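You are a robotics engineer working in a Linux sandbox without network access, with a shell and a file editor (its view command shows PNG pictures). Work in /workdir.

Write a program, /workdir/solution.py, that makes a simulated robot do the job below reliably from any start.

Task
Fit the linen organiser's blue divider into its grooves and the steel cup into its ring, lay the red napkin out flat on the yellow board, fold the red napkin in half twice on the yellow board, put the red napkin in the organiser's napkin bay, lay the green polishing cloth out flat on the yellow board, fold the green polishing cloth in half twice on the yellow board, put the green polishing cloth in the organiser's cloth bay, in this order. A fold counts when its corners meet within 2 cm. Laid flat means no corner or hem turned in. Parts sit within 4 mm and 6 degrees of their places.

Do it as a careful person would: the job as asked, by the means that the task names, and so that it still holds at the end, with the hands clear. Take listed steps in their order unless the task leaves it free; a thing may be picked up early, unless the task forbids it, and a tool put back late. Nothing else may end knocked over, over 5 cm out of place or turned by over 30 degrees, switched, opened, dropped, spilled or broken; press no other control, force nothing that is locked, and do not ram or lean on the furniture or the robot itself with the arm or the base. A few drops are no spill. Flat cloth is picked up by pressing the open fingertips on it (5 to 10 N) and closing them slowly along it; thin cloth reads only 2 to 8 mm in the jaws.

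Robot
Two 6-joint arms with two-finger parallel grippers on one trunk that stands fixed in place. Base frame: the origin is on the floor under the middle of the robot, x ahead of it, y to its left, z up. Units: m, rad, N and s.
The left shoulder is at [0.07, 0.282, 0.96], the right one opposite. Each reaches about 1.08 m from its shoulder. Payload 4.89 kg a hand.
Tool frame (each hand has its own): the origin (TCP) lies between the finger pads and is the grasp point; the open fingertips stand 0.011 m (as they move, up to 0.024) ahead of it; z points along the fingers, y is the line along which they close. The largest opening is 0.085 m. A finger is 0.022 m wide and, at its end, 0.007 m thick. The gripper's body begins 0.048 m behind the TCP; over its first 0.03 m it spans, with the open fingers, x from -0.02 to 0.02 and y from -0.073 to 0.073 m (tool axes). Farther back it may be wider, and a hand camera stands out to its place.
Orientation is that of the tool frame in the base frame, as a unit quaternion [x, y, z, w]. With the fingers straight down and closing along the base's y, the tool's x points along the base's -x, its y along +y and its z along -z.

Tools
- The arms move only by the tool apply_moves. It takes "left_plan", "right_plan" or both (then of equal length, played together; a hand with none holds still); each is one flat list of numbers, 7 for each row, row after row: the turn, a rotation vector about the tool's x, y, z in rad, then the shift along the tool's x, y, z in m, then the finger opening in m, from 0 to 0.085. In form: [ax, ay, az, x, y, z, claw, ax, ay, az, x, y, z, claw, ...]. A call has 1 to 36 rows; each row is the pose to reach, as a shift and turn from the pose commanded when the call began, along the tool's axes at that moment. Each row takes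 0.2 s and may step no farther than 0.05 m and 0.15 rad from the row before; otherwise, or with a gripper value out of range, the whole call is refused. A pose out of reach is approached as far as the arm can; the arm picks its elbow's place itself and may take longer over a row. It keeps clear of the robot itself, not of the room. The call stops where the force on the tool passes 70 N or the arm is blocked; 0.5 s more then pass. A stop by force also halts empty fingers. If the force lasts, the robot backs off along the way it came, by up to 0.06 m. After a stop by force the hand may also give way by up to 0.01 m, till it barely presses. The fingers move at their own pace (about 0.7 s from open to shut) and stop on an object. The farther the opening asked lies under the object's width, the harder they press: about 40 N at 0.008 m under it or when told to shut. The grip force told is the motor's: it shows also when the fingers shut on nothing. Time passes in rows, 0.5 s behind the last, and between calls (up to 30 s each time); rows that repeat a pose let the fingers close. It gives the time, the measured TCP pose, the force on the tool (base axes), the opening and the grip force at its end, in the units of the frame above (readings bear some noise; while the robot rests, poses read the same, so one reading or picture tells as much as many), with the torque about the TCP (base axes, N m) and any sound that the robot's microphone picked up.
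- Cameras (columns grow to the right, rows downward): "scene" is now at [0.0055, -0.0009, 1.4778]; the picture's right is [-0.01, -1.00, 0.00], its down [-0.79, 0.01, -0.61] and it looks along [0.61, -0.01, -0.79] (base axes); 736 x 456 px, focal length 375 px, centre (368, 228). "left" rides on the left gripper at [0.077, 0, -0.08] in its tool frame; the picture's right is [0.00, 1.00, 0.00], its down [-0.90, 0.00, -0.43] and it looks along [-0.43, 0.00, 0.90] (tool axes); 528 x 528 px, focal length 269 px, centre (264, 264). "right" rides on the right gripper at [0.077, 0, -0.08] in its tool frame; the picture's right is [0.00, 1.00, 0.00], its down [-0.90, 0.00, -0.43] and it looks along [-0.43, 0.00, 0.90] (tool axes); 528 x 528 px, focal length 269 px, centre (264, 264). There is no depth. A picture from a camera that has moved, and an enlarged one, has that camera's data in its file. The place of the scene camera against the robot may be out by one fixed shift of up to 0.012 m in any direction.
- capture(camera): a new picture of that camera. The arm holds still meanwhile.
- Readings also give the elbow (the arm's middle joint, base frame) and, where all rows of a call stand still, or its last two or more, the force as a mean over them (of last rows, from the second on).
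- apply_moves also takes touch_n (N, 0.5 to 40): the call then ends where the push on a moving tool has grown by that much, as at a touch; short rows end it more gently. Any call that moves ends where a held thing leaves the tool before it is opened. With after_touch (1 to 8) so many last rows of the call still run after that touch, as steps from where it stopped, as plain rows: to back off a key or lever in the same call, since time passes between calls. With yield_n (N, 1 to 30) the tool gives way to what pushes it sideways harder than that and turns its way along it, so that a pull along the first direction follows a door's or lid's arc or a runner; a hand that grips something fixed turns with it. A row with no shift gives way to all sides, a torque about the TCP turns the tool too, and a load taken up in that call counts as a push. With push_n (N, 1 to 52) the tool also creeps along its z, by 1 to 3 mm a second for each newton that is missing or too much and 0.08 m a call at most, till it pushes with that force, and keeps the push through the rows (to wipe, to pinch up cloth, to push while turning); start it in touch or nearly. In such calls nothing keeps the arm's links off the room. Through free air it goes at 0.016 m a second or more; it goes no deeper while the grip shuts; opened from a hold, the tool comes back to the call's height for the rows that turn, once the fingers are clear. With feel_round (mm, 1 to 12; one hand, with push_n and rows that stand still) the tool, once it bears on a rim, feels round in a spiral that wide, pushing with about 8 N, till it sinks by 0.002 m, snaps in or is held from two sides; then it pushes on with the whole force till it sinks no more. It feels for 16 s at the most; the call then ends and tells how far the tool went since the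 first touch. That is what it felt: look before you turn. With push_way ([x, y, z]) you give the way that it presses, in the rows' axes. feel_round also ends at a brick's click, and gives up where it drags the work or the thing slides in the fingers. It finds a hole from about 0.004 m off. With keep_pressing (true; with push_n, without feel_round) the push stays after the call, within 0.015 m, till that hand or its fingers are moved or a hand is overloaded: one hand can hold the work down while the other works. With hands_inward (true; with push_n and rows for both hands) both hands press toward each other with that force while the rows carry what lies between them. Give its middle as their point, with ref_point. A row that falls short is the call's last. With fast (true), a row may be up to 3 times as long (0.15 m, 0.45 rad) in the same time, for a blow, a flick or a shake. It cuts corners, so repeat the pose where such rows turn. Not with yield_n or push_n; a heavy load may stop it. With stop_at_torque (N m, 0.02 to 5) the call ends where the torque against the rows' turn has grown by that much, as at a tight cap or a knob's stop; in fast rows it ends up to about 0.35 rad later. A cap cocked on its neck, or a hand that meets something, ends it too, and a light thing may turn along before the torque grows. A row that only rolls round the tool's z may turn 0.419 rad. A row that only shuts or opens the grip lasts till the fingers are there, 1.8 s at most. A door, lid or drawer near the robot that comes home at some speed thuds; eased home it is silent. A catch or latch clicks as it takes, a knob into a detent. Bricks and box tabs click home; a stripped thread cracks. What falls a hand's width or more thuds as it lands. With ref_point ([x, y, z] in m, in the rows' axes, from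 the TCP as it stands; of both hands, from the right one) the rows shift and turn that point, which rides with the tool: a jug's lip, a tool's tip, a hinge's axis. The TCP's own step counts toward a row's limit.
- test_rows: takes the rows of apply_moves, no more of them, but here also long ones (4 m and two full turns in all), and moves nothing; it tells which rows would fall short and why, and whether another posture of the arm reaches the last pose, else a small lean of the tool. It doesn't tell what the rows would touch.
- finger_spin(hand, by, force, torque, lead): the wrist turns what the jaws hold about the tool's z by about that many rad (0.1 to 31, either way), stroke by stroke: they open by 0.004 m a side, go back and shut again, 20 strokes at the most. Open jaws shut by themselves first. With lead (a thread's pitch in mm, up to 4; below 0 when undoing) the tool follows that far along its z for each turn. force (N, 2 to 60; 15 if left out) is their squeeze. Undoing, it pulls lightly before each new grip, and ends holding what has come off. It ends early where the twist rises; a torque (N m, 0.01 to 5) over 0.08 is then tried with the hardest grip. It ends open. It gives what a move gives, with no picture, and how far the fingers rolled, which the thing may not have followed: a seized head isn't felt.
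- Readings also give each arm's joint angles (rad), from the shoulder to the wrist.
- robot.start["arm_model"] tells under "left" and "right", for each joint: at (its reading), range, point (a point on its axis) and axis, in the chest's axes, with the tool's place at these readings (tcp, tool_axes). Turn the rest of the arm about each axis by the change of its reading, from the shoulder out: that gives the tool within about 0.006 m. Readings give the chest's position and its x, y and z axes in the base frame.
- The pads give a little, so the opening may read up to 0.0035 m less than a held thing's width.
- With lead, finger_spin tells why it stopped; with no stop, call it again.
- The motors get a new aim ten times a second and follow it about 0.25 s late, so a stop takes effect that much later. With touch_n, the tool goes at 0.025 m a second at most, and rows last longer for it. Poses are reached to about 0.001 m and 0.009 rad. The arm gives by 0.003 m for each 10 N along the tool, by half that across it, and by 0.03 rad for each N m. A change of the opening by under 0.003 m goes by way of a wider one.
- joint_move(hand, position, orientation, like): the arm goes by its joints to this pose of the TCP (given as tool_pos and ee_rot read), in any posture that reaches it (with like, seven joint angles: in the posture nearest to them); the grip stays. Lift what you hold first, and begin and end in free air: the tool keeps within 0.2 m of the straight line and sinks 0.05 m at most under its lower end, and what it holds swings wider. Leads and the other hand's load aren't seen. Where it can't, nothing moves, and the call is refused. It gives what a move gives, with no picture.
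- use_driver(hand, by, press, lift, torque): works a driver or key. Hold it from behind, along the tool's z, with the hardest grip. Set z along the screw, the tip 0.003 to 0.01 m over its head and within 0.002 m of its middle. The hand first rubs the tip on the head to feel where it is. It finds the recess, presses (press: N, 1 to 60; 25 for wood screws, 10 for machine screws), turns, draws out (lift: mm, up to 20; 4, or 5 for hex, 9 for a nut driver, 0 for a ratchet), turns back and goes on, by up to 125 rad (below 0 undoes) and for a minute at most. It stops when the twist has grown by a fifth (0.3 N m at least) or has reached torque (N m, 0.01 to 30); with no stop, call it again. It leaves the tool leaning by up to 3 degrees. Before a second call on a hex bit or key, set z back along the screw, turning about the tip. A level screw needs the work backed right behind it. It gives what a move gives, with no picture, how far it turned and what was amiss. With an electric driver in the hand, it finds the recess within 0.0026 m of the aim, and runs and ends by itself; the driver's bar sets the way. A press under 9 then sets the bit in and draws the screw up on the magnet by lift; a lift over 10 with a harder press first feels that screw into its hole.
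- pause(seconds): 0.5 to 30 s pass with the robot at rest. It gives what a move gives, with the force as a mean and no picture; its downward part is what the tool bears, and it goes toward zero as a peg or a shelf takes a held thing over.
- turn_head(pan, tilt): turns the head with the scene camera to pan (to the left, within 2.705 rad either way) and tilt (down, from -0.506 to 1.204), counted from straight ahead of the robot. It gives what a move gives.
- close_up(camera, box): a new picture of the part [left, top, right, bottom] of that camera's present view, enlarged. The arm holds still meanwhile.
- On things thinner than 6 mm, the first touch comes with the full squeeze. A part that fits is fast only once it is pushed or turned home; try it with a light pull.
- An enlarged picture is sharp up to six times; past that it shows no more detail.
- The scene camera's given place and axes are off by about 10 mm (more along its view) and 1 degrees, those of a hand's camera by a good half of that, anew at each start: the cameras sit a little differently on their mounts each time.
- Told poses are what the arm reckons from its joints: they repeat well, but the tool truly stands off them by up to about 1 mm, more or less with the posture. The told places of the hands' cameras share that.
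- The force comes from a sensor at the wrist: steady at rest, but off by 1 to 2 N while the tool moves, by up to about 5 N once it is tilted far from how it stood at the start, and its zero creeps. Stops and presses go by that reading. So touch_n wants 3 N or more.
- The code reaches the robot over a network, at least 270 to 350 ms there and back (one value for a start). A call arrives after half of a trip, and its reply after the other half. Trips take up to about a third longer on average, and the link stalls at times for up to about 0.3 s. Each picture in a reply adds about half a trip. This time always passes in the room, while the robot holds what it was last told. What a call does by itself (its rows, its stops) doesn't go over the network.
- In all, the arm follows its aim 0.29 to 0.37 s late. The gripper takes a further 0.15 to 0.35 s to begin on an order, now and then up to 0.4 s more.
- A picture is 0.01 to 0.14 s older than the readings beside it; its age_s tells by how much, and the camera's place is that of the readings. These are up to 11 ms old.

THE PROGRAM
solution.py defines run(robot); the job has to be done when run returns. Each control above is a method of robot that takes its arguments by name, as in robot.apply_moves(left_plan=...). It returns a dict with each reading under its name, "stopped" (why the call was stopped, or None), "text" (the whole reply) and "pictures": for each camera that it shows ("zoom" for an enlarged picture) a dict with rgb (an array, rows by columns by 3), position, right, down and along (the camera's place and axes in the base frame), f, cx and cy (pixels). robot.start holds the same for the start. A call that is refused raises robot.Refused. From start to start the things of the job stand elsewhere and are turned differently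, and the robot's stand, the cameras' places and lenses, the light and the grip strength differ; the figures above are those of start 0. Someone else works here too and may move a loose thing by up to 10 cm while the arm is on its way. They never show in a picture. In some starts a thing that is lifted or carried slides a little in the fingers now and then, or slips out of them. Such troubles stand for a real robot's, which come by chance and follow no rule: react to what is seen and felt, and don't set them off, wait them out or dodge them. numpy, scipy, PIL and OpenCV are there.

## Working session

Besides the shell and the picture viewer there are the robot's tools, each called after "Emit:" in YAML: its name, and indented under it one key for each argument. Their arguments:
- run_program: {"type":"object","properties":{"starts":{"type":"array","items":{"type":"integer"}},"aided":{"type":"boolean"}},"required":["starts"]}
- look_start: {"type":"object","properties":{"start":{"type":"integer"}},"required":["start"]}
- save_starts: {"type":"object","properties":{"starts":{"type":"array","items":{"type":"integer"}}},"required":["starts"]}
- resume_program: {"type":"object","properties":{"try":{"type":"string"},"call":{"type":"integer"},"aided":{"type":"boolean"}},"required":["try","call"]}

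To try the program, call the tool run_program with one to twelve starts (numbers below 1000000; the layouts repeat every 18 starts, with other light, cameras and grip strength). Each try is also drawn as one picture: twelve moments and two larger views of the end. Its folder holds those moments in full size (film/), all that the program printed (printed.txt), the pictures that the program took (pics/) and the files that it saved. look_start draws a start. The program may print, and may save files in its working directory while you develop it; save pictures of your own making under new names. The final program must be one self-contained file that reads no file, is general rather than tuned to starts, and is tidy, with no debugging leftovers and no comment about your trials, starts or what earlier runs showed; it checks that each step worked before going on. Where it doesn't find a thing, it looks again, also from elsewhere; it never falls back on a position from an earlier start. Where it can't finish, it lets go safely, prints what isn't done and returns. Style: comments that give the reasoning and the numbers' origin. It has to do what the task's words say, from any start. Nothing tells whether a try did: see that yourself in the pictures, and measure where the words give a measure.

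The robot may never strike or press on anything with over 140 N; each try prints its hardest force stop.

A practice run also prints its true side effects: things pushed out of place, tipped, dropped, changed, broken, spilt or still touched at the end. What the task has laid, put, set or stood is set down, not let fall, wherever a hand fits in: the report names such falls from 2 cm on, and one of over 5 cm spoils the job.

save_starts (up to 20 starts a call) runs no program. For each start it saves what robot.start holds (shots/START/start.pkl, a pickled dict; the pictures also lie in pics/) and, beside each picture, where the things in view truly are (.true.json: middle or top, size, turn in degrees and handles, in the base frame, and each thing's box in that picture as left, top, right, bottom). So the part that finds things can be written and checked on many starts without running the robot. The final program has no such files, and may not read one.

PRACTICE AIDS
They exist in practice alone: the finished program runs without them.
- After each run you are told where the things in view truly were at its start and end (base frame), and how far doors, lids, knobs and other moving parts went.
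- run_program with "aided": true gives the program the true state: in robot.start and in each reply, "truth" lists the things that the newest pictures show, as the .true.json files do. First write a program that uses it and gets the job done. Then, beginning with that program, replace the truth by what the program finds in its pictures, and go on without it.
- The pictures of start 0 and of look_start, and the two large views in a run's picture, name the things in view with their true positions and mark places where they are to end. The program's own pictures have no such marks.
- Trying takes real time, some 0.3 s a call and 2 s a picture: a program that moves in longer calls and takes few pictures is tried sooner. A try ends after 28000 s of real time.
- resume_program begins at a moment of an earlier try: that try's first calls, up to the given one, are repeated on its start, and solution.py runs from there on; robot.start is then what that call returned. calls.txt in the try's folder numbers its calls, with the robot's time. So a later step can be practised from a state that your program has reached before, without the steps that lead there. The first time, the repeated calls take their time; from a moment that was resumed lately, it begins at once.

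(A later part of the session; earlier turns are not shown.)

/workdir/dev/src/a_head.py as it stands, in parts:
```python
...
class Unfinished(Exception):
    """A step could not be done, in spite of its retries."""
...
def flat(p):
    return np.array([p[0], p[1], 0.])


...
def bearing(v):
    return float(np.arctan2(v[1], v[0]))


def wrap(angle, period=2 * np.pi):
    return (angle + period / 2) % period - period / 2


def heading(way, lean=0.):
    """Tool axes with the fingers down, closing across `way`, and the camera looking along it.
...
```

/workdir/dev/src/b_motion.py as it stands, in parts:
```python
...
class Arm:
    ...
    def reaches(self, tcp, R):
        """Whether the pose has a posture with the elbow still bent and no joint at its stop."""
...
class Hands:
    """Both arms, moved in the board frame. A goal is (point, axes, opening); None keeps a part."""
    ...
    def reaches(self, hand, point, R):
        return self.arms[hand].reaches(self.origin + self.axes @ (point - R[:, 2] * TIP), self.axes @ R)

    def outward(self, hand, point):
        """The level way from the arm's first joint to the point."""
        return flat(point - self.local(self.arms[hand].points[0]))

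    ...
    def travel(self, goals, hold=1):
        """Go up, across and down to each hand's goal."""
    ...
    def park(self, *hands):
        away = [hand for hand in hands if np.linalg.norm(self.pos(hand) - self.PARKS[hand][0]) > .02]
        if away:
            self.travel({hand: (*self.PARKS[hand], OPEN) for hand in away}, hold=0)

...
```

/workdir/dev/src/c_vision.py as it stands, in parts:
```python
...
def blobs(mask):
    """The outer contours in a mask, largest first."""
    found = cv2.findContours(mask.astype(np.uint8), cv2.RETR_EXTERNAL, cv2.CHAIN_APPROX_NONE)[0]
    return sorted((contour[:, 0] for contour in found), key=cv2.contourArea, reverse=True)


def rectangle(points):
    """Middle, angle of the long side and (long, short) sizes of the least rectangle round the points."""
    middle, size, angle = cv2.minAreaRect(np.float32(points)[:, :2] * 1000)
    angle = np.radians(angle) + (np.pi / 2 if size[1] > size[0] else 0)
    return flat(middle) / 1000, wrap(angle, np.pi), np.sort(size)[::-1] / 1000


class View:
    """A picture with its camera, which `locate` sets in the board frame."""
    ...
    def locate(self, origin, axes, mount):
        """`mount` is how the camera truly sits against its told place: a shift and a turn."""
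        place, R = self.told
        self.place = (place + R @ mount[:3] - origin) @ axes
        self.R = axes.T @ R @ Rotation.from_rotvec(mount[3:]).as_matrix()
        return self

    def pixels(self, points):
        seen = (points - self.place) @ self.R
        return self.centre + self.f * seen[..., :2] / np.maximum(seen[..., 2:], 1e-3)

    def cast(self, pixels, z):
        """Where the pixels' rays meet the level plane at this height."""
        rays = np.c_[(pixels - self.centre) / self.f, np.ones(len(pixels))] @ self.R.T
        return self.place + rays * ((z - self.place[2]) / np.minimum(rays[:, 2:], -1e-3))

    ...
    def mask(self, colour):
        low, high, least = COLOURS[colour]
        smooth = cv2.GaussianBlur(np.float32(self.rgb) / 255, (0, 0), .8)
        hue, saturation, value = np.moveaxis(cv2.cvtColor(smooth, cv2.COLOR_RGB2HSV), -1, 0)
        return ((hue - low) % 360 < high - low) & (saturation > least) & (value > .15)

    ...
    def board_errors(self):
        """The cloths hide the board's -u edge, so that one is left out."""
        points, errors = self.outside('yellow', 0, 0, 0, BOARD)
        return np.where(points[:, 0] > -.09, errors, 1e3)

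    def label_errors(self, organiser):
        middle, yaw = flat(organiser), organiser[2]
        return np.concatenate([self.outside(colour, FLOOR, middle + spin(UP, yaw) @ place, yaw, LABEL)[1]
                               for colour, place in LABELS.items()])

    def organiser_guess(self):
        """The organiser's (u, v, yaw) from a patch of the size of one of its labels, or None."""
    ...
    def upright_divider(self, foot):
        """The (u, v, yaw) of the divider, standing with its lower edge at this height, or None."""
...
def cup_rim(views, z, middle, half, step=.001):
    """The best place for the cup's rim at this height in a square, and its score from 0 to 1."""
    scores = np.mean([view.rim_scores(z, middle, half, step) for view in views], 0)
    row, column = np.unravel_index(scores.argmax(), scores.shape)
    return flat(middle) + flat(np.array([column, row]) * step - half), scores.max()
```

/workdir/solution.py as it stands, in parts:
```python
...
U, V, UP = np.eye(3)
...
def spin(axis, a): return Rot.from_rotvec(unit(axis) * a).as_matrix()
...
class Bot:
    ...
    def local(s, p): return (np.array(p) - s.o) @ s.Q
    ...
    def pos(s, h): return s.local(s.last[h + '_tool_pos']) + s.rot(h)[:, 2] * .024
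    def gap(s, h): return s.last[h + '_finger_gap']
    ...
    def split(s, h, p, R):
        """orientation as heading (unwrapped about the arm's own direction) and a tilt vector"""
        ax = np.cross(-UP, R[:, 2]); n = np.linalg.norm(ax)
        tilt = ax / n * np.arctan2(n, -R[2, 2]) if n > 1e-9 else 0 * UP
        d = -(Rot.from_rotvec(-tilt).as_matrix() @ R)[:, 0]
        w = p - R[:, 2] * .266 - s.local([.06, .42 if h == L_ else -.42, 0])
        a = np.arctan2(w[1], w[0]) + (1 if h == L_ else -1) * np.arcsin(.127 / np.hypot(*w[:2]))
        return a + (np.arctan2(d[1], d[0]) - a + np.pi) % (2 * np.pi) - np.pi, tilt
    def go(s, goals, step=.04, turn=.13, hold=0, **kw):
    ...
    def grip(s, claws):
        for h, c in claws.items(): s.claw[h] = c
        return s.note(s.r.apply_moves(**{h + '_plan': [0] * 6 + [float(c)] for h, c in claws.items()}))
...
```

```bash
cd /workdir/dev/src
cat > d_eyes.py <<'E'
class Eyes:
    """Takes pictures, and finds the board frame and how the hand cameras sit on their mounts."""

    # Camera place, heading and lean of the survey. Opposite headings tell a camera's own shift
    # from the board's, and the spread of places tells its roll from the board's turn.
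    SURVEY = {
        RIGHT: [((.17, -.10, .27), V, 0), ((.26, -.07, .20), V, 0), ((.25, 0, .27), -U, 0), ((.12, .02, .20), U, 0),
                ((.03, 0, .27), U, 0), ((-.06, .04, .24), V, .2)],
        LEFT: [((-.08, -.03, .22), V, 0), ((-.10, 0, .27), U, 0), ((-.03, .18, .27), -V, 0), ((-.12, .15, .22), U, 0),
               ((-.30, .02, .30), U, 0)]}

    def __init__(self, hands):
        self.hands = hands
        self.mounts = {camera: np.zeros(6) for camera in (LEFT, RIGHT, 'scene')}
        self.organiser = None       # (u, v, yaw)

    def placed(self, view):
        return view.locate(self.hands.origin, self.hands.axes, self.mounts[view.camera])

    def snap(self, camera):
        return self.placed(View(camera, self.hands.call('capture', camera=camera)['pictures'][camera]))

    def look(self, hand, place, way, lean=0.):
        """Bring a hand's camera to this place and take a picture."""
        R = heading(way, lean)
        self.hands.travel({hand: (np.array(place) - R @ CAMERA, R, OPEN)})
        return self.snap(hand)

    def in_organiser(self, place):
        return flat(self.organiser) + spin(UP, self.organiser[2]) @ place

    def sight_board(self):
        """A first board frame from the head camera, good to some 3 cm. The labels tell which way is u."""
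        hands, view = self.hands, self.snap('scene')
        heights = np.arange(.55, .95, .002)
        for edge in blobs(view.mask('yellow'))[:2]:
            # The board's known size tells its height.
            view.locate(np.zeros(3), np.eye(3), np.zeros(6))
            z = min(heights, key=lambda z: abs(rectangle(view.cast(edge, z))[2].sum() - 2 * BOARD.sum()))
            middle, yaw, size = rectangle(view.cast(edge, z))
            for quarter in range(4 if np.abs(size - 2 * BOARD).max() < .02 else 0):
                origin, axes = middle + UP * z, spin(UP, yaw + quarter * np.pi / 2)
                self.organiser = view.locate(origin, axes, np.zeros(6)).organiser_guess()
                if self.organiser is not None:
                    hands.origin, hands.axes = origin, axes
                    return True
        return False

    def find_board(self):
        hands = self.hands
        if self.sight_board():
            return
        # The hands may hide the labels: take them up and aside, then look round.
        hands.go({hand: [(flat(hands.pos(hand)) + UP * 1.08, None, None), (np.array([.5, side, 1.08]), None, None)]
                  for hand, side in ((LEFT, .42), (RIGHT, -.5))})
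        for pan, tilt in ((0, .9), (-.3, .8), (.3, .8), (-.8, .8), (.8, .8), (0, .6)):
            hands.call('turn_head', pan=pan, tilt=tilt)
            if self.sight_board():
                return
        raise Unfinished('the yellow board and the organiser were not found')

    def touch_board(self):
        """No picture from above tells the board's height from the camera's, so feel it."""
        hands = self.hands
        hands.travel({RIGHT: (np.array([.03, -.04, .07]), heading(V), 0.)})
        for _ in range(3):
            if hands.go({RIGHT: (hands.pos(RIGHT) - UP * .05, None, None)}, step=.005, touch_n=4):
                hands.press(RIGHT, 4, 5)
                hands.origin = hands.origin + UP * hands.pos(RIGHT)[2]
                return
        raise Unfinished('the board was not felt where it was seen')

    def calibrate(self, views):
        """Fit the board frame, the organiser and both camera mounts to the edges in these pictures."""
        hands = self.hands
        origin, axes = hands.origin, hands.axes

        def adopt(x):
            hands.origin, hands.axes = origin + axes @ flat(x), axes @ spin(UP, x[2])
            self.organiser, self.mounts[LEFT], self.mounts[RIGHT] = x[3:6], x[6:12], x[12:18]

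        def errors(x):
            adopt(x)
            # The last two numbers are how far each camera's blur moves an edge, in pixels.
            return np.concatenate([np.r_[self.placed(view).board_errors(), view.label_errors(self.organiser)]
                                   - x[18 + (view.camera == RIGHT)] for view in views])
        x = np.r_[np.zeros(3), self.organiser, np.zeros(14)]
        spread = [.03, .03, .05] * 2 + [.005, .005, .01, .008, .008, .008] * 2 + [.3, .3]
        x = fit(errors, x, spread, (60, 50, 40, 30, 20, 12, 8, 5, 3, 2, 2, 1.5, 1.5))
        misfit = np.abs(errors(x))
        # With a right fit, most points that lie near an edge lie on it.
        return (misfit < 1).sum() > max(120 * len(views), .7 * (misfit < 4).sum())

    def survey(self):
        hands = self.hands
        self.find_board()
        hands.park(*HANDS)
        self.touch_board()
        for _ in range(2):
            views = []
            for hand, stations in self.SURVEY.items():
                views += [self.look(hand, *station) for station in stations]
                hands.park(hand)
            if self.calibrate(views):
                return
        raise Unfinished('the pictures of the board and the organiser do not agree')

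    def refind_organiser(self, view):
        """Follow the organiser by its labels, if this picture shows one."""
        guess = view.organiser_guess()
        if guess is not None:
            self.organiser = fit(view.label_errors, guess, [.02, .02, .1], (12, 8, 5, 3, 2, 2))
        return guess is not None


E
cat > e_parts.py <<'E'
# ---------------------------------------------------------------- the divider and the cup

class Parts:
    """Fits the two rigid parts. Each has about 1 mm of play in its place."""

    BITE = .024     # how far the fingertips reach down past a part's top
    HOVER = .055    # the fingertips' height over the grasp, for the last look

    def __init__(self, hands, eyes):
        self.hands, self.eyes = hands, eyes

    def take(self, hand, point, R, least, most):
        """Come down on a part and close on it. False if it is not there with the right width."""
        hands = self.hands
        hands.go({hand: (point + UP * (self.BITE + .012), R, None)}, hold=1)
        if not hands.go({hand: (point, R, None)}, step=.005, hold=1, touch_n=6):
            hands.grip(0, hand)
            if least < hands.gap(hand) < most:
                return True
            hands.grip(OPEN * .8, hand)
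        hands.go({hand: (point + UP * self.HOVER, R, None)})
        return False

    def insert(self, hand, seat, R, depth):
        """Lower the held part into a pocket this deep, till the hand is at `seat`. Returns what is left."""
        hands = self.hands
        for _ in range(2):      # the second move takes out what the first one missed
            hands.go({hand: (seat + UP * (depth + .004), R, None)}, step=.01, hold=2)
        hands.go({hand: (seat - UP * .004, R, None)}, step=.004, touch_n=6)
        for _ in range(3):
            if hands.pos(hand)[2] - seat[2] < .004:
                break
            hands.press(hand, 10, 6, feel_round=4)
        hands.press(hand, 12, 8)
        return hands.pos(hand)[2] - seat[2]

    def let_go(self, hand, claw):
        hands = self.hands
        hands.go({hand: (hands.pos(hand) + UP * .003, None, None)})
        hands.grip(claw, hand)
        hands.go({hand: (hands.pos(hand) + UP * self.HOVER, None, None)}, step=.02, hold=1)

    # The divider is held by its faces, with the camera on the side away from the robot: there the
    # camera rises as the hand leans out to reach the grooves.

    def divider_grasp(self, pose, offset, lean):
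        turn = spin(UP, pose[2])
        return flat(pose) + turn @ U * offset + UP * (DIVIDER_FOOT + 2 * DIVIDER[2] - self.BITE), turn @ heading(-U, -lean)

    def divider_hold(self, pose):
        """The hand, and the most central and upright hold, that reaches both the divider and its grooves."""
        for lean, offset in ((0, 0), (0, -.02), (.2, -.02), (.2, -.04), (.35, -.04), (.5, -.045), (.65, -.05), (.8, -.05)):
            for hand in (RIGHT, LEFT):
                holds = [self.divider_grasp(place, offset, lean) for place in (pose, self.eyes.organiser)]
                if all(self.hands.reaches(hand, point + UP * self.HOVER, R) for point, R in holds):
                    return hand, offset, lean
        raise Unfinished('no hand reaches both the divider and its grooves')

    def find_divider(self):
        for hand, place, way in ((LEFT, (-.05, .14, .26), U), (RIGHT, (.15, -.05, .30), V), (LEFT, (-.2, .05, .33), U)):
            self.hands.park(*set(HANDS) - {hand})
            pose = self.eyes.look(hand, place, way).upright_divider(DIVIDER_FOOT)
            if pose is not None:
                return pose
        raise Unfinished('the divider was not found standing')

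    def fit_divider(self):
        hands, eyes = self.hands, self.eyes
        pose = None
        for _ in range(8):
            pose = self.find_divider() if pose is None else pose
            hand, offset, lean = self.divider_hold(pose)
            hands.park(*set(HANDS) - {hand})
            point, R = self.divider_grasp(pose, offset, lean)
            hands.travel({hand: (point + UP * self.HOVER, R, .06)})
            aim, pose = pose, eyes.snap(hand).upright_divider(DIVIDER_FOOT)
            if pose is None or np.linalg.norm((pose - aim)[:2]) > .01:
                continue
            point, R = self.divider_grasp(pose, offset, lean)
            if not self.take(hand, point, R, .001, .008):
                continue
            seat, R = self.divider_grasp(eyes.organiser, offset, lean)
            seat = seat + UP * (FLOOR - DIVIDER_FOOT)
            hands.go({hand: [(point + UP * .038, None, None), (seat + UP * .039, R, None)]}, step=.025, hold=2)
            view = eyes.snap(hand)
            eyes.refind_organiser(view)
            held = view.upright_divider(hands.pos(hand)[2] - point[2] + DIVIDER_FOOT)
            miss = eyes.organiser - held
            seat = flat(hands.pos(hand)) + flat(miss) * [1, 0, 0] + UP * seat[2]
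            seat[1] = self.divider_grasp(eyes.organiser, offset, lean)[0][1]
            R = self.divider_grasp(eyes.organiser, offset, lean)[1]
            left = self.insert(hand, seat, R, WALL - FLOOR)
            self.let_go(hand, .04)
            return left, miss, eyes.snap(hand).upright_divider(FLOOR)

    # The cup is held across, with the hand leaning straight away from its arm's base if need be.

    def cup_grasp(self, hand, place, foot, lean):
        return flat(place) + UP * (foot + CUP_HEIGHT - self.BITE), heading(self.hands.outward(hand, place), lean)

    def cup_hold(self, place):
        for lean in (0, .15, .3, .45, .6):
            for hand in HANDS:
                holds = [self.cup_grasp(hand, at, TABLE, lean) for at in (place, self.eyes.in_organiser(RING))]
                if all(self.hands.reaches(hand, point + UP * self.HOVER, R) for point, R in holds):
                    return hand, lean
        raise Unfinished('no hand reaches both the cup and its ring')

    def find_cup(self):
        """Only the cup's rim is a circle of its size in the same place from two sides."""
        self.hands.park(RIGHT)
        for middle, half in (((-.11, .19), .14), ((-.1, .05), .25)):
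            views = [self.eyes.look(LEFT, (middle[0] - .06, middle[1] + side, .16 + half), U) for side in (-.07, .01)]
            place, score = cup_rim(views, TABLE + CUP_HEIGHT, middle, half)
            if score > .45:
                return place
        raise Unfinished('the cup was not found standing')

    def fit_cup(self):
        hands, eyes = self.hands, self.eyes
        place = None
        for _ in range(8):
            place = self.find_cup() if place is None else place
            hand, lean = self.cup_hold(place)
            hands.park(*set(HANDS) - {hand})
            point, R = self.cup_grasp(hand, place, TABLE, lean)
            hands.travel({hand: (point + UP * self.HOVER, R, OPEN)})
            place, score = cup_rim([eyes.snap(hand)], TABLE + CUP_HEIGHT, place, .012, .0004)
            if score < .45:
                place = None
                continue
            point, R = self.cup_grasp(hand, place, TABLE, lean)
            if not self.take(hand, point, R, .044, .054):
                continue
            seat, R = self.cup_grasp(hand, eyes.in_organiser(RING), FLOOR, lean)
            hands.go({hand: [(point + UP * .036, None, None), (seat + UP * .031, R, None)]}, step=.025, hold=1)
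            left = self.insert(hand, seat, R, RING_TOP - FLOOR)
            self.let_go(hand, OPEN)
            return left, cup_rim([eyes.snap(hand)], FLOOR + CUP_HEIGHT, seat, .012, .0004)


E
cat > ../dbg.py <<'E'
# ---- dev hooks
import os, re, pickle, functools, traceback, builtins
np.set_printoptions(precision=1, suppress=True, linewidth=200)
_log = open('log.txt', 'a'); D = {'truth': {}, 'n': 0, 'depth': 0}
def log(*a): _log.write(' '.join(str(x) for x in a) + '\n'); _log.flush()
def print(*a): log('PRINT', *a); builtins.print(*a)
def start_no(): return int(re.search(r'start(\d+)', os.getcwd()).group(1))
def next_variant():
    q = open('/workdir/dev/queue').read().split(); open('/workdir/dev/queue', 'w').write(' '.join(q[1:])); log('VARIANT', q[0]); return q[0]
def fmt(x):
    if isinstance(x, np.ndarray): return '[' + ','.join('%.1f' % (1000 * v) for v in x.ravel()) + ']' if x.size <= 12 and x.shape != (3, 3) else '.'
    if isinstance(x, (float, np.floating)): return '%.4g' % x
    if isinstance(x, (tuple, list)): return '(' + ' '.join(fmt(v) for v in x) + ')' if len(x) < 9 else '..'
    if isinstance(x, dict): return '{' + ' '.join(f'{k}:{fmt(v)}' for k, v in x.items()) + '}'
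    if isinstance(x, (str, int, bool, np.bool_)) or x is None: return str(x)
    return '.'
def trace(cls, *names):
    for name in names:
        f = getattr(cls, name) if cls else globals()[name]
        def w(*a, f=f, name=name, **k):
            r = f(*a, **k); log('%4.0f c%d' % (D['hands'].last['clock'], D['n']), name, *[s for s in map(fmt, a) if s != '.'], '->', fmt(r)); return r
        setattr(cls, name, w) if cls else globals().__setitem__(name, w)
_call = Hands.call
def call(self, control, **a):
    D['hands'] = self; rep = _call(self, control, **a); D['n'] += 1
    for t in rep.get('truth') or []: D['truth'][t['name']] = t
    for l in rep.get('text', '').split('\n'):
        if l and not l.startswith(('clock', 'left_', 'right_', 'chest', 'head pan', 'left joints allow', 'right joints allow')) and 'picture' not in l[:40] and l != 'taken' and 'cx and cy' not in l: log('     c%d TEXT' % D['n'], l[:170])
    return rep
Hands.call = call
_snap = Eyes.snap
def snap(self, camera):
    v = _snap(self, camera); D['eyes'] = self
    pickle.dump((v.__dict__, dict(D['truth']), self.hands.origin, self.hands.axes), open('v%03d.pkl' % D['n'], 'wb')); return v
Eyes.snap = snap
def true(name):
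    t = D['truth'].get(name); h = D['hands']
    if t: log('     TRUE', name, fmt(h.local(t.get('centre') or t['top'])), 'yaw %.1f' % np.degrees(wrap(np.radians(t['yaw']) - bearing(h.axes[:, 0]), np.pi)), 'tilt', t.get('tilt'))
def save_state(eyes): pickle.dump((eyes.hands.origin, eyes.hands.axes, eyes.mounts, eyes.organiser), open(f'/workdir/dev/state/{start_no()}.pkl', 'wb'))
def load_state(eyes): eyes.hands.origin, eyes.hands.axes, eyes.mounts, eyes.organiser = pickle.load(open(f'/workdir/dev/state/{start_no()}.pkl', 'rb'))
E
cat > ../t1.py <<'E'
trace(Eyes, 'sight_board', 'calibrate', 'refind_organiser'); trace(View, 'upright_divider'); trace(None, 'cup_rim')
trace(Parts, 'take', 'insert', 'divider_hold', 'cup_hold', 'fit_divider', 'fit_cup')
_press = Hands.press
def press(self, hand, *a, **k):
    p = self.pos(hand); r = _press(self, hand, *a, **k); log('     press', fmt(p), fmt(self.pos(hand)), k, fmt(np.array(self.last[hand + '_ft_force']) @ self.axes / 1000)); return r
Hands.press = press
def run(robot):
    hands = Hands(robot); eyes = Eyes(hands); parts = Parts(hands, eyes)
    try:
        eyes.survey(); save_state(eyes); true('yellow board'); log(fmt(eyes.organiser), fmt(eyes.mounts)); true('divider')
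        parts.fit_divider(); true('divider'); true('straw cup')
        parts.fit_cup(); true('straw cup'); hands.park(*HANDS)
    except Exception: log(traceback.format_exc())
E
cat > ../mk.sh <<'E'
#!/bin/bash
cd /workdir/dev; cat src/[a-x]_*.py "$@" > ../solution.py; python3 -m py_compile ../solution.py && echo ok
E
chmod +x ../mk.sh; cd /workdir; dev/mk.sh dbg.py t1.py
cat > dev/tv2.py <<'E'
import pickle,glob,json,time,sys
exec(''.join(open(f).read() for f in sorted(glob.glob('dev/src/[a-x]_*.py'))))
np.set_printoptions(precision=1,suppress=True,linewidth=200)
class R: pass
rng=np.random.default_rng(0)
for run in sorted(glob.glob('runs/021_*')):
    s=int(run.split('start')[1])%18; r=R(); r.start=pickle.load(open(f'shots/{s}/start.pkl','rb')); h=Hands(r); e=Eyes(h); P=Parts(h,e)
    V_={}
    for n in 'r1 r5 r4 r3 r2 r7 l3 l1 l2 l4 l5'.split():
        pic,T=pickle.load(open(f'{run}/my_k_{n}.pkl','rb')); V_[n]=View(LEFT if n[0]=='l' else RIGHT,pic)
    top=np.array(T['yellow board']['top'])
    h.origin=top+flat(rng.choice([-.035,.035],2)); h.axes=spin(UP,np.radians(-45+rng.choice([-2.5,2.5]))); e.organiser=np.array([.26,.037,0])+rng.choice([-.012,.012],3)
    t=time.time(); ok=e.calibrate(list(V_.values())); print(run,ok,'%.1fs'%(time.time()-t),(h.origin-top)*1000,(bearing(h.axes[:,0])+np.pi/4)*1000,e.organiser*1000,e.mounts[LEFT]*1000,e.mounts[RIGHT]*1000)
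    print('  div',h.local(T['divider']['centre'])[:2]*1000,(T['divider']['yaw']+45)*17.45,[None if p is None else p*1000 for p in [V_[n].upright_divider(DIVIDER_FOOT) for n in('l2','l4','r7','r2')]])
    print('  cup',h.local(T['straw cup']['centre'])[:2]*1000,[(p[:2]*1000,round(float(s),2)) for p,s in [cup_rim([V_[n] for n in ns],TABLE+CUP_HEIGHT,(-.11,.19),.14) for ns in (['l2'],['l4'],['l5'],['r7'],['l2','l4'],['r3'],['l1'])]])
for s in range(18):
    r=R(); r.start=pickle.load(open(f'shots/{s}/start.pkl','rb')); h=Hands(r); e=Eyes(h); P=Parts(h,e); T={t['name']:t for t in json.load(open(f'shots/{s}/pics/000_scene.true.json'))['things']}
    h.origin=np.array(T['yellow board']['top']); h.axes=spin(UP,-np.pi/4); e.organiser=np.array([.26,.037,0]); t=time.time()
    d=np.r_[h.local(T['divider']['centre'])[:2],np.radians(T['divider']['yaw']+45)]
    print(s,P.divider_hold(d),P.cup_hold(h.local(T['straw cup']['centre'])),'%.1fs'%(time.time()-t),[(hd,i) for hd,st in e.SURVEY.items() for i,(p,w,l) in enumerate(st) if not h.reaches(hd,np.array(p)-heading(w,l)@CAMERA,heading(w,l))])
E
python3 dev/tv2.py
```

```text
ok
runs/021_start10 True 1.2s [ 0.1 -0.3  0. ] 3.754231912899253 [260.   36.8  -2.4] [  1.2  -5.2 -11.3   3.5 -14.5   0. ] [ 4.5 -1.6 -0.7 -0.3 -5.5 -2.1]
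  div [ 11.8 203.7] 174.5 [array([ 10.8, 203.1, 175.6]), array([  6.4, 202.4, 161.9]), array([ 12.6, 204.7, 212.5]), None]
  cup [-119.7  205.6] [(array([-121.,  204.]), 0.65), (array([-121.,  205.]), 0.7), (array([-122.,  205.]), 0.76), (array([-119.,  205.]), 0.74), (array([-121.,  204.]), 0.67), (array([-250.,   50.]), 0.0), (array([-76., 170.]), 0.36)]
runs/021_start14 True 1.2s [1.4 0.3 0. ] 1.8607452578929262 [261.3  20.5  -2.2] [ -2.7  -1.7 -19.    5.7  -1.6   8.3] [-4.  -0.7  1.  -0.1  1.6 -9. ]
  div [  8.1 195.4] -34.9 [array([  7.6, 195. , -37.3]), array([  6.3, 192.7, -26.3]), None, None]
  cup [-161.5  255.1] [(array([-207.,  174.]), 0.43), (array([-165.,  256.]), 0.76), (array([-163.,  255.]), 0.8), (array([-163.,  257.]), 0.52), (array([-165.,  256.]), 0.55), (array([-250.,   50.]), 0.0), (array([-163.,   73.]), 0.41)]
runs/021_start16 True 1.1s [ 0.4 -0.9  0. ] 0.822485217726876 [260.2  53.   -2.6] [-1.  -1.4 -1.4 -5.4  4.   6.1] [ 0.2  1.4 -8.2 -4.3  7.8  3.1]
  div [  2.8 203.3] 34.9 [array([ -1.9, 201.9,  43.4]), None, None, None]
  cup [-133.   192.1] [(array([-137.,  191.]), 0.7), (array([-132.,  192.]), 0.73), (array([-133.,  190.]), 0.74), (array([-134.,  191.]), 0.7), (array([-134.,  192.]), 0.56), (array([-250.,   50.]), 0.0), (array([-110.,  154.]), 0.35)]
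runs/021_start23 True 1.1s [ 0.3 -0.5  0. ] -1.3639638719777913 [259.6  37.1  -1. ] [ 0.7 -0.5 -0.3 -1.3  2.  -2.6] [-0.5 -1.3 -9.4  4.4 -7.  -1.4]
  div [ 11.9 195.3] 17.45 [array([ 11.4, 194.2,  19.8]), array([ 14.1, 191.2,  47.9]), array([ 15. , 194.4,  98.9]), None]
  cup [-98.5 247.5] [(array([-179.,  193.]), 0.49), (array([-97., 246.]), 0.92), (array([-96., 247.]), 0.72), (array([-99., 246.]), 0.69), (array([-98., 247.]), 0.55), (array([-250.,   50.]), 0.0), (array([-51., 153.]), 0.27)]
runs/021_start26 True 1.1s [ 0.4 -0.7  0. ] 0.3709503773006162 [259.8  36.9  -1.4] [ 2.3  7.  -0.2  1.6 -5.1 -7.3] [ 4.6 -6.6 12.3 -8.2 -1.8 -2.4]
  div [ 11.4 206. ] -104.69999999999999 [array([  11.2,  205.7, -110.7]), array([  14.5,  204.6, -113.9]), array([  13.9,  203.9, -107.6]), None]
  cup [-144.2  187.6] [(array([-145.,  187.]), 0.69), (array([-145.,  189.]), 0.74), (array([-144.,  188.]), 0.69), (array([-144.,  187.]), 0.72), (array([-145.,  188.]), 0.7), (array([-250.,   50.]), 0.0), (array([-144.,  139.]), 0.32)]
runs/021_start4 True 1.1s [0.2 0.2 0. ] -0.8741905377499526 [259.9  37.   -0.8] [ 2.2  3.1 -4.3  2.  -5.8 -9. ] [ -3.1  -1.6 -15.5   8.8   2.7  -0.6]
  div [  1.3 200.6] -17.45 [array([  3.7, 200.2, -20.9]), None, array([  3.7, 199.6,  -9.2]), None]
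  cup [-128.8  193.4] [(array([-128.,  193.]), 0.56), (array([-127.,  194.]), 0.76), (array([-128.,  192.]), 0.68), (array([-127.,  193.]), 0.68), (array([-127.,  193.]), 0.63), (array([-250.,   50.]), 0.0), (array([-122.,  148.]), 0.36)]
0 ('right', -0.04, 0.2) ('right', 0.3) 0.1s []
1 ('left', -0.045, 0.5) ('left', 0.3) 0.1s []
2 ('right', -0.02, 0.2) ('right', 0.15) 0.0s []
3 ('right', -0.02, 0.2) ('left', 0.15) 0.0s []
4 ('right', 0, 0) ('right', 0) 0.0s []
5 ('right', 0, 0) ('right', 0) 0.0s []
6 ('left', -0.02, 0.2) ('left', 0) 0.0s []
7 ('right', 0, 0) ('right', 0) 0.0s []
8 ('left', -0.05, 0.65) ('right', 0.45) 0.1s []
9 ('left', -0.045, 0.5) ('left', 0.3) 0.1s []
10 ('left', -0.04, 0.35) ('left', 0.3) 0.1s []
11 ('right', 0, 0) ('right', 0) 0.0s []
12 ('right', -0.04, 0.2) ('left', 0.15) 0.0s []
13 ('left', -0.04, 0.35) ('left', 0.15) 0.1s []
14 ('right', -0.045, 0.5) ('right', 0.3) 0.1s []
15 ('right', -0.04, 0.2) ('left', 0.15) 0.0s []
16 ('right', 0, 0) ('right', 0) 0.0s []
17 ('left', -0.02, 0.2) ('left', 0) 0.0s []
```

```bash
cd /workdir; python3 - <<'E'
p='dev/src/d_eyes.py'; s=open(p).read()
a=s.index("        def adopt(x):"); b=s.index("    def survey(self):")
s=s[:a]+'''        def errors(x, labels):
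            hands.origin, hands.axes = origin + axes @ flat(x), axes @ spin(UP, x[2])
            self.organiser, self.mounts[LEFT], self.mounts[RIGHT] = x[3:6], x[6:12], x[12:18]
            # The last two numbers are how far each camera's blur moves an edge, in pixels.
            return np.concatenate([
                np.r_[self.placed(view).board_errors(), view.label_errors(self.organiser) if labels else []]
                - x[18 + (view.camera == RIGHT)] for view in views])
        spread = [.03, .03, .05] * 2 + [.005, .005, .01, .008, .008, .008] * 2 + [.3, .3]
        # The board comes first: the labels are narrower than the first frame may be off.
        x = fit(lambda x: errors(x, False), np.zeros(20), spread, (60, 50, 40, 30, 20, 12, 8, 5))
        errors(x, False)
        guesses = [guess for guess in (view.organiser_guess() for view in views) if guess is not None]
        if not guesses:
            return False
        x[3:6] = np.median(guesses, 0)
        x = fit(lambda x: errors(x, True), x, spread, (10, 8, 5, 3, 2, 2, 1.5, 1.5))
        misfit = np.abs(errors(x, True))
        # With a right fit, most points that lie near an edge lie on it.
        return (misfit < 1).sum() > max(120 * len(views), .7 * (misfit < 4).sum())

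'''+s[b:]
open(p,'w').write(s)
E
python3 dev/tv2.py | grep runs; dev/mk.sh dbg.py t1.py
```

```text
runs/021_start10 True 1.1s [ 0.2 -0.3  0. ] 3.604026280216166 [260.   36.8  -2.3] [  1.4  -5.2 -11.3   3.4 -14.9   0.1] [ 4.6 -1.6 -0.7 -0.4 -5.7 -2.1]
runs/021_start14 True 1.1s [ 2.2 -0.   0. ] 0.8289795534679456 [259.8  36.6  -2. ] [ -1.7  -1.7 -19.6   6.6  -4.7   6.9] [-3.2 -0.5  2.5  1.9 -1.1 -7.2]
runs/021_start16 True 1.1s [ 0.5 -1.1  0. ] 1.1053039459967273 [259.8  36.8  -2.1] [-1.1 -1.4 -0.4 -5.6  3.5  5.6] [ 0.   1.7 -7.6 -2.6  8.1  3.6]
runs/021_start23 True 1.1s [ 0.3 -0.5  0. ] -1.4078472415698373 [259.6  37.1  -1.1] [ 0.8 -0.6 -0.3 -1.4  1.9 -2.6] [-0.4 -1.3 -9.4  4.4 -7.2 -1.4]
runs/021_start26 True 1.1s [ 0.4 -0.7  0. ] 0.3651840806307982 [259.8  36.9  -1.4] [ 2.3  7.1 -0.3  1.8 -5.2 -7.3] [ 4.6 -6.6 12.3 -8.4 -1.9 -2.4]
runs/021_start4 True 1.1s [0.2 0.2 0. ] -0.8911792722261502 [259.9  37.   -0.8] [ 2.2  3.1 -4.3  2.  -5.9 -9. ] [ -3.2  -1.6 -15.5   8.9   2.8  -0.6]
ok
```

Emit:
run_program:
  starts: [100,101,102,103,104,116]
  aided: true

```text
start 100: the program ran to its end; ended at 194 s after 69 calls; force stops 0; side effects: none; picture: runs/022_start100/film.png
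truly, at the start (base frame, m): divider middle [0.873, 0.197, 0.773], turned -35.0 degrees; straw cup middle [0.781, 0.291, 0.775], turned 131.0 degrees; red napkin middle [0.486, 0.181, 0.74], its own corners [[0.324, 0.174, 0.699], [0.504, 0.006, 0.732], [0.657, 0.204, 0.747], [0.459, 0.354, 0.74]], 100% lying open; yellow board top [0.721, 0.061, 0.744], turned -45.0 degrees; organiser's napkin bay top [0.87, -0.158, 0.745], turned -45.0 degrees; green polishing cloth middle [0.616, 0.353, 0.74], its own corners [[0.426, 0.345, 0.734], [0.615, 0.169, 0.746], [0.797, 0.359, 0.741], [0.61, 0.532, 0.724]], 100% lying open; organiser's cloth bay top [0.993, -0.035, 0.745], turned -45.0 degrees
truly, at the end (base frame, m): divider middle [0.924, -0.091, 0.788], turned -45.0 degrees; straw cup middle [0.951, 0.087, 0.78], turned 121.0 degrees; red napkin middle [0.486, 0.181, 0.74], its own corners [[0.324, 0.174, 0.699], [0.504, 0.006, 0.732], [0.657, 0.204, 0.747], [0.459, 0.354, 0.74]], 100% lying open; yellow board top [0.721, 0.061, 0.744], turned -45.0 degrees; organiser's napkin bay top [0.87, -0.159, 0.745], turned -45.0 degrees; green polishing cloth middle [0.616, 0.353, 0.74], its own corners [[0.426, 0.345, 0.734], [0.615, 0.169, 0.746], [0.797, 0.359, 0.741], [0.61, 0.532, 0.724]], 100% lying open; organiser's cloth bay top [0.993, -0.036, 0.745], turned -45.0 degrees; divider rest middle [0.872, 0.196, 0.75], turned -35.0 degrees; measure leaflet middle [0.956, 0.6, 0.873], turned 45.0 degrees; valve spring middle [1.004, 0.24, 0.763], turned 135.0 degrees; linen organiser middle [0.911, -0.076, 0.757], turned -45.0 degrees

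start 101: the program ran to its end; ended at 86 s after 40 calls; force stops 0; side effects: none; picture: runs/022_start101/film.png
truly, at the start (base frame, m): divider middle [0.793, -0.017, 0.773], turned -44.0 degrees; straw cup middle [0.706, 0.089, 0.775], turned 134.0 degrees; red napkin middle [0.441, -0.019, 0.741], its own corners [[0.259, -0.011, 0.741], [0.426, -0.196, 0.739], [0.615, -0.029, 0.745], [0.447, 0.156, 0.741]], 100% lying open; yellow board top [0.651, -0.151, 0.744], turned -45.0 degrees; organiser's napkin bay top [0.799, -0.371, 0.745], turned -45.0 degrees; green polishing cloth middle [0.555, 0.155, 0.74], its own corners [[0.375, 0.159, 0.711], [0.534, -0.028, 0.742], [0.734, 0.139, 0.741], [0.565, 0.329, 0.718]], 100% lying open; organiser's cloth bay top [0.922, -0.247, 0.745], turned -45.0 degrees; linen organiser middle [0.84, -0.288, 0.757], turned -45.0 degrees; divider rest middle [0.793, -0.017, 0.75], turned -44.0 degrees
truly, at the end (base frame, m): divider middle [0.79, -0.015, 0.773], turned -43.0 degrees; straw cup middle [0.706, 0.089, 0.775], turned 134.0 degrees; red napkin middle [0.441, -0.019, 0.741], its own corners [[0.259, -0.011, 0.741], [0.426, -0.196, 0.739], [0.615, -0.029, 0.745], [0.447, 0.156, 0.741]], 100% lying open; yellow board top [0.651, -0.151, 0.744], turned -45.0 degrees; green polishing cloth middle [0.555, 0.155, 0.74], its own corners [[0.375, 0.159, 0.711], [0.534, -0.028, 0.742], [0.734, 0.139, 0.741], [0.565, 0.329, 0.718]], 100% lying open; organiser's cloth bay top [0.922, -0.247, 0.745], turned -45.0 degrees; divider rest middle [0.793, -0.017, 0.75], turned -43.0 degrees; valve spring middle [0.933, 0.028, 0.763], turned 135.0 degrees; chamber seal middle [0.993, -0.032, 0.761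], turned 135.0 degrees; linen organiser middle [0.84, -0.288, 0.757], turned -45.0 degrees; drying board middle [0.993, 0.025, 0.756], turned 45.0 degrees; plunger middle [0.99, 0.085, 0.777], turned 135.0 degrees; chamber seal middle [1.05, 0.025, 0.761], turned 135.0 degrees; measure leaflet middle [0.885, 0.388, 0.873], turned 45.0 degrees; valve body middle [1.168, 0.117, 0.77], turned 57.0 degrees

start 102: the program ran to its end; ended at 196 s after 71 calls; force stops 0; side effects: none; picture: runs/022_start102/film.png
truly, at the start (base frame, m): divider middle [0.795, 0.131, 0.773], turned -45.0 degrees; straw cup middle [0.759, 0.242, 0.775], turned -103.0 degrees; red napkin middle [0.402, 0.125, 0.739], its own corners [[0.22, 0.147, 0.735], [0.391, -0.031, 0.699], [0.573, 0.101, 0.748], [0.421, 0.298, 0.741]], 100% lying open; yellow board top [0.651, -0.01, 0.744], turned -45.0 degrees; organiser's napkin bay top [0.799, -0.229, 0.745], turned -45.0 degrees; green polishing cloth middle [0.574, 0.277, 0.741], its own corners [[0.384, 0.278, 0.742], [0.566, 0.093, 0.749], [0.756, 0.274, 0.741], [0.573, 0.459, 0.736]], 100% lying open; organiser's cloth bay top [0.922, -0.106, 0.745], turned -45.0 degrees; measure leaflet middle [0.885, 0.529, 0.873], turned 45.0 degrees; divider rest middle [0.795, 0.131, 0.75], turned -45.0 degrees; linen organiser middle [0.84, -0.147, 0.757], turned -45.0 degrees; valve spring middle [0.933, 0.17, 0.763], turned 135.0 degrees
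truly, at the end (base frame, m): divider middle [0.844, -0.153, 0.79], turned -45.0 degrees; straw cup middle [0.88, 0.018, 0.78], turned -115.0 degrees; red napkin middle [0.402, 0.125, 0.739], its own corners [[0.22, 0.147, 0.735], [0.391, -0.031, 0.699], [0.573, 0.101, 0.748], [0.421, 0.298, 0.741]], 100% lying open; yellow board top [0.651, -0.01, 0.744], turned -45.0 degrees; organiser's napkin bay top [0.799, -0.229, 0.745], turned -45.0 degrees; green polishing cloth middle [0.574, 0.277, 0.741], its own corners [[0.384, 0.278, 0.742], [0.566, 0.093, 0.749], [0.756, 0.274, 0.741], [0.573, 0.459, 0.736]], 100% lying open; organiser's cloth bay top [0.923, -0.106, 0.745], turned -45.0 degrees; divider rest middle [0.796, 0.131, 0.75], turned -45.0 degrees; measure leaflet middle [0.885, 0.529, 0.873], turned 45.0 degrees; valve spring middle [0.933, 0.17, 0.763], turned 135.0 degrees; linen organiser middle [0.84, -0.147, 0.757], turned -45.0 degrees

start 103: the program ran to its end; ended at 214 s after 71 calls; force stops 0; side effects: none; picture: runs/022_start103/film.png
truly, at the start (base frame, m): divider middle [0.826, 0.169, 0.773], turned -39.0 degrees; straw cup middle [0.732, 0.253, 0.775], turned 137.0 degrees; red napkin middle [0.433, 0.167, 0.739], its own corners [[0.251, 0.179, 0.734], [0.425, 0.002, 0.71], [0.605, 0.154, 0.746], [0.443, 0.341, 0.738]], 100% lying open; yellow board top [0.686, 0.025, 0.744], turned -45.0 degrees; organiser's napkin bay top [0.834, -0.194, 0.745], turned -45.0 degrees; green polishing cloth middle [0.593, 0.34, 0.739], its own corners [[0.408, 0.34, 0.721], [0.581, 0.156, 0.742], [0.774, 0.335, 0.741], [0.595, 0.504, 0.705]], 100% lying open; organiser's cloth bay top [0.957, -0.071, 0.745],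 turned -45.0 degrees; divider rest middle [0.826, 0.169, 0.75], turned -39.0 degrees; measure leaflet middle [0.92, 0.565, 0.873], turned 45.0 degrees; linen organiser middle [0.875, -0.111, 0.757], turned -45.0 degrees
truly, at the end (base frame, m): divider middle [0.896, -0.123, 0.772], turned -39.0 degrees; straw cup middle [0.916, 0.055, 0.78], turned 124.0 degrees; red napkin middle [0.433, 0.167, 0.739], its own corners [[0.251, 0.179, 0.734], [0.425, 0.002, 0.71], [0.605, 0.154, 0.746], [0.443, 0.341, 0.738]], 100% lying open; yellow board top [0.686, 0.025, 0.744], turned -45.0 degrees; organiser's napkin bay top [0.821, -0.188, 0.745], turned -48.0 degrees; green polishing cloth middle [0.593, 0.34, 0.739], its own corners [[0.408, 0.34, 0.721], [0.581, 0.156, 0.742], [0.774, 0.335, 0.741], [0.595, 0.504, 0.705]], 100% lying open; organiser's cloth bay top [0.95, -0.072, 0.745], turned -48.0 degrees; divider rest middle [0.826, 0.17, 0.75], turned -39.0 degrees; linen organiser middle [0.866, -0.108, 0.757], turned -48.0 degrees; measure leaflet middle [0.92, 0.565, 0.873], turned 45.0 degrees; valve spring middle [0.969, 0.205, 0.763], turned 135.0 degrees

start 104: the program ran to its end; ended at 257 s after 152 calls; force stops 0; side effects: none; picture: runs/022_start104/film.png
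truly, at the start (base frame, m): divider middle [0.866, 0.052, 0.773], turned -47.0 degrees; straw cup middle [0.788, 0.214, 0.775], turned -17.0 degrees; red napkin middle [0.467, 0.05, 0.738], its own corners [[0.296, 0.069, 0.71], [0.47, -0.106, 0.698], [0.638, 0.038, 0.747], [0.473, 0.224, 0.74]], 98% lying open; yellow board top [0.721, -0.081, 0.744], turned -45.0 degrees; organiser's napkin bay top [0.87, -0.3, 0.745], turned -45.0 degrees; green polishing cloth middle [0.609, 0.184, 0.741], its own corners [[0.419, 0.199, 0.738], [0.585, 0.0, 0.746], [0.789, 0.166, 0.741], [0.623, 0.366, 0.741]], 100% lying open; organiser's cloth bay top [0.993, -0.177, 0.745], turned -45.0 degrees; linen organiser middle [0.91, -0.217, 0.757], turned -45.0 degrees
truly, at the end (base frame, m): divider middle [0.866, 0.052, 0.773], turned -47.0 degrees; straw cup middle [0.788, 0.214, 0.775], turned -17.0 degrees; red napkin middle [0.467, 0.05, 0.738], its own corners [[0.296, 0.069, 0.71], [0.47, -0.106, 0.698], [0.638, 0.038, 0.747], [0.473, 0.224, 0.74]], 98% lying open; yellow board top [0.721, -0.081, 0.744], turned -45.0 degrees; organiser's napkin bay top [0.87, -0.3, 0.745], turned -45.0 degrees; green polishing cloth middle [0.609, 0.184, 0.741], its own corners [[0.419, 0.199, 0.738], [0.585, 0.0, 0.746], [0.789, 0.166, 0.741], [0.623, 0.366, 0.741]], 100% lying open; organiser's cloth bay top [0.993, -0.177, 0.745], turned -45.0 degrees; divider rest middle [0.866, 0.052, 0.75], turned -47.0 degrees; measure leaflet middle [0.956, 0.459, 0.873], turned 45.0 degrees; valve spring middle [1.004, 0.099, 0.763], turned 135.0 degrees; linen organiser middle [0.91, -0.217, 0.757], turned -45.0 degrees

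start 116: the program ran to its end; ended at 162 s after 77 calls; force stops 0; side effects: none; picture: runs/022_start116/film.png
truly, at the start (base frame, m): divider middle [0.911, 0.092, 0.773], turned -51.0 degrees; straw cup middle [0.788, 0.189, 0.775], turned 136.0 degrees; red napkin middle [0.517, 0.116, 0.74], its own corners [[0.341, 0.119, 0.717], [0.5, -0.06, 0.739], [0.69, 0.106, 0.741], [0.527, 0.288, 0.729]], 100% lying open; yellow board top [0.757, -0.045, 0.744], turned -45.0 degrees; organiser's napkin bay top [0.905, -0.264, 0.745], turned -45.0 degrees; green polishing cloth middle [0.656, 0.266, 0.739], its own corners [[0.473, 0.259, 0.716], [0.647, 0.082, 0.742], [0.837, 0.263, 0.741], [0.666, 0.436, 0.71]], 100% lying open; organiser's cloth bay top [1.028, -0.141, 0.745], turned -45.0 degrees
truly, at the end (base frame, m): divider middle [0.966, -0.203, 0.772], turned -45.0 degrees; straw cup middle [0.986, -0.019, 0.78], turned 120.0 degrees; red napkin middle [0.516, 0.117, 0.74], its own corners [[0.341, 0.119, 0.717], [0.5, -0.06, 0.739], [0.69, 0.106, 0.741], [0.524, 0.291, 0.734]], 100% lying open; yellow board top [0.757, -0.045, 0.744], turned -45.0 degrees; organiser's napkin bay top [0.905, -0.265, 0.745], turned -45.0 degrees; green polishing cloth middle [0.88, 0.086, 0.747], its own corners [[0.698, 0.136, 0.745], [0.833, -0.087, 0.745], [1.041, 0.025, 0.741], [0.927, 0.257, 0.741]], 98% lying open; organiser's cloth bay top [1.028, -0.142, 0.745], turned -45.0 degrees; divider rest middle [0.911, 0.092, 0.75], turned -51.0 degrees; measure leaflet middle [0.991, 0.494, 0.873], turned 45.0 degrees; valve spring middle [1.039, 0.134, 0.763], turned 135.0 degrees; linen organiser middle [0.946, -0.182, 0.757], turned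 -45.0 degrees
```

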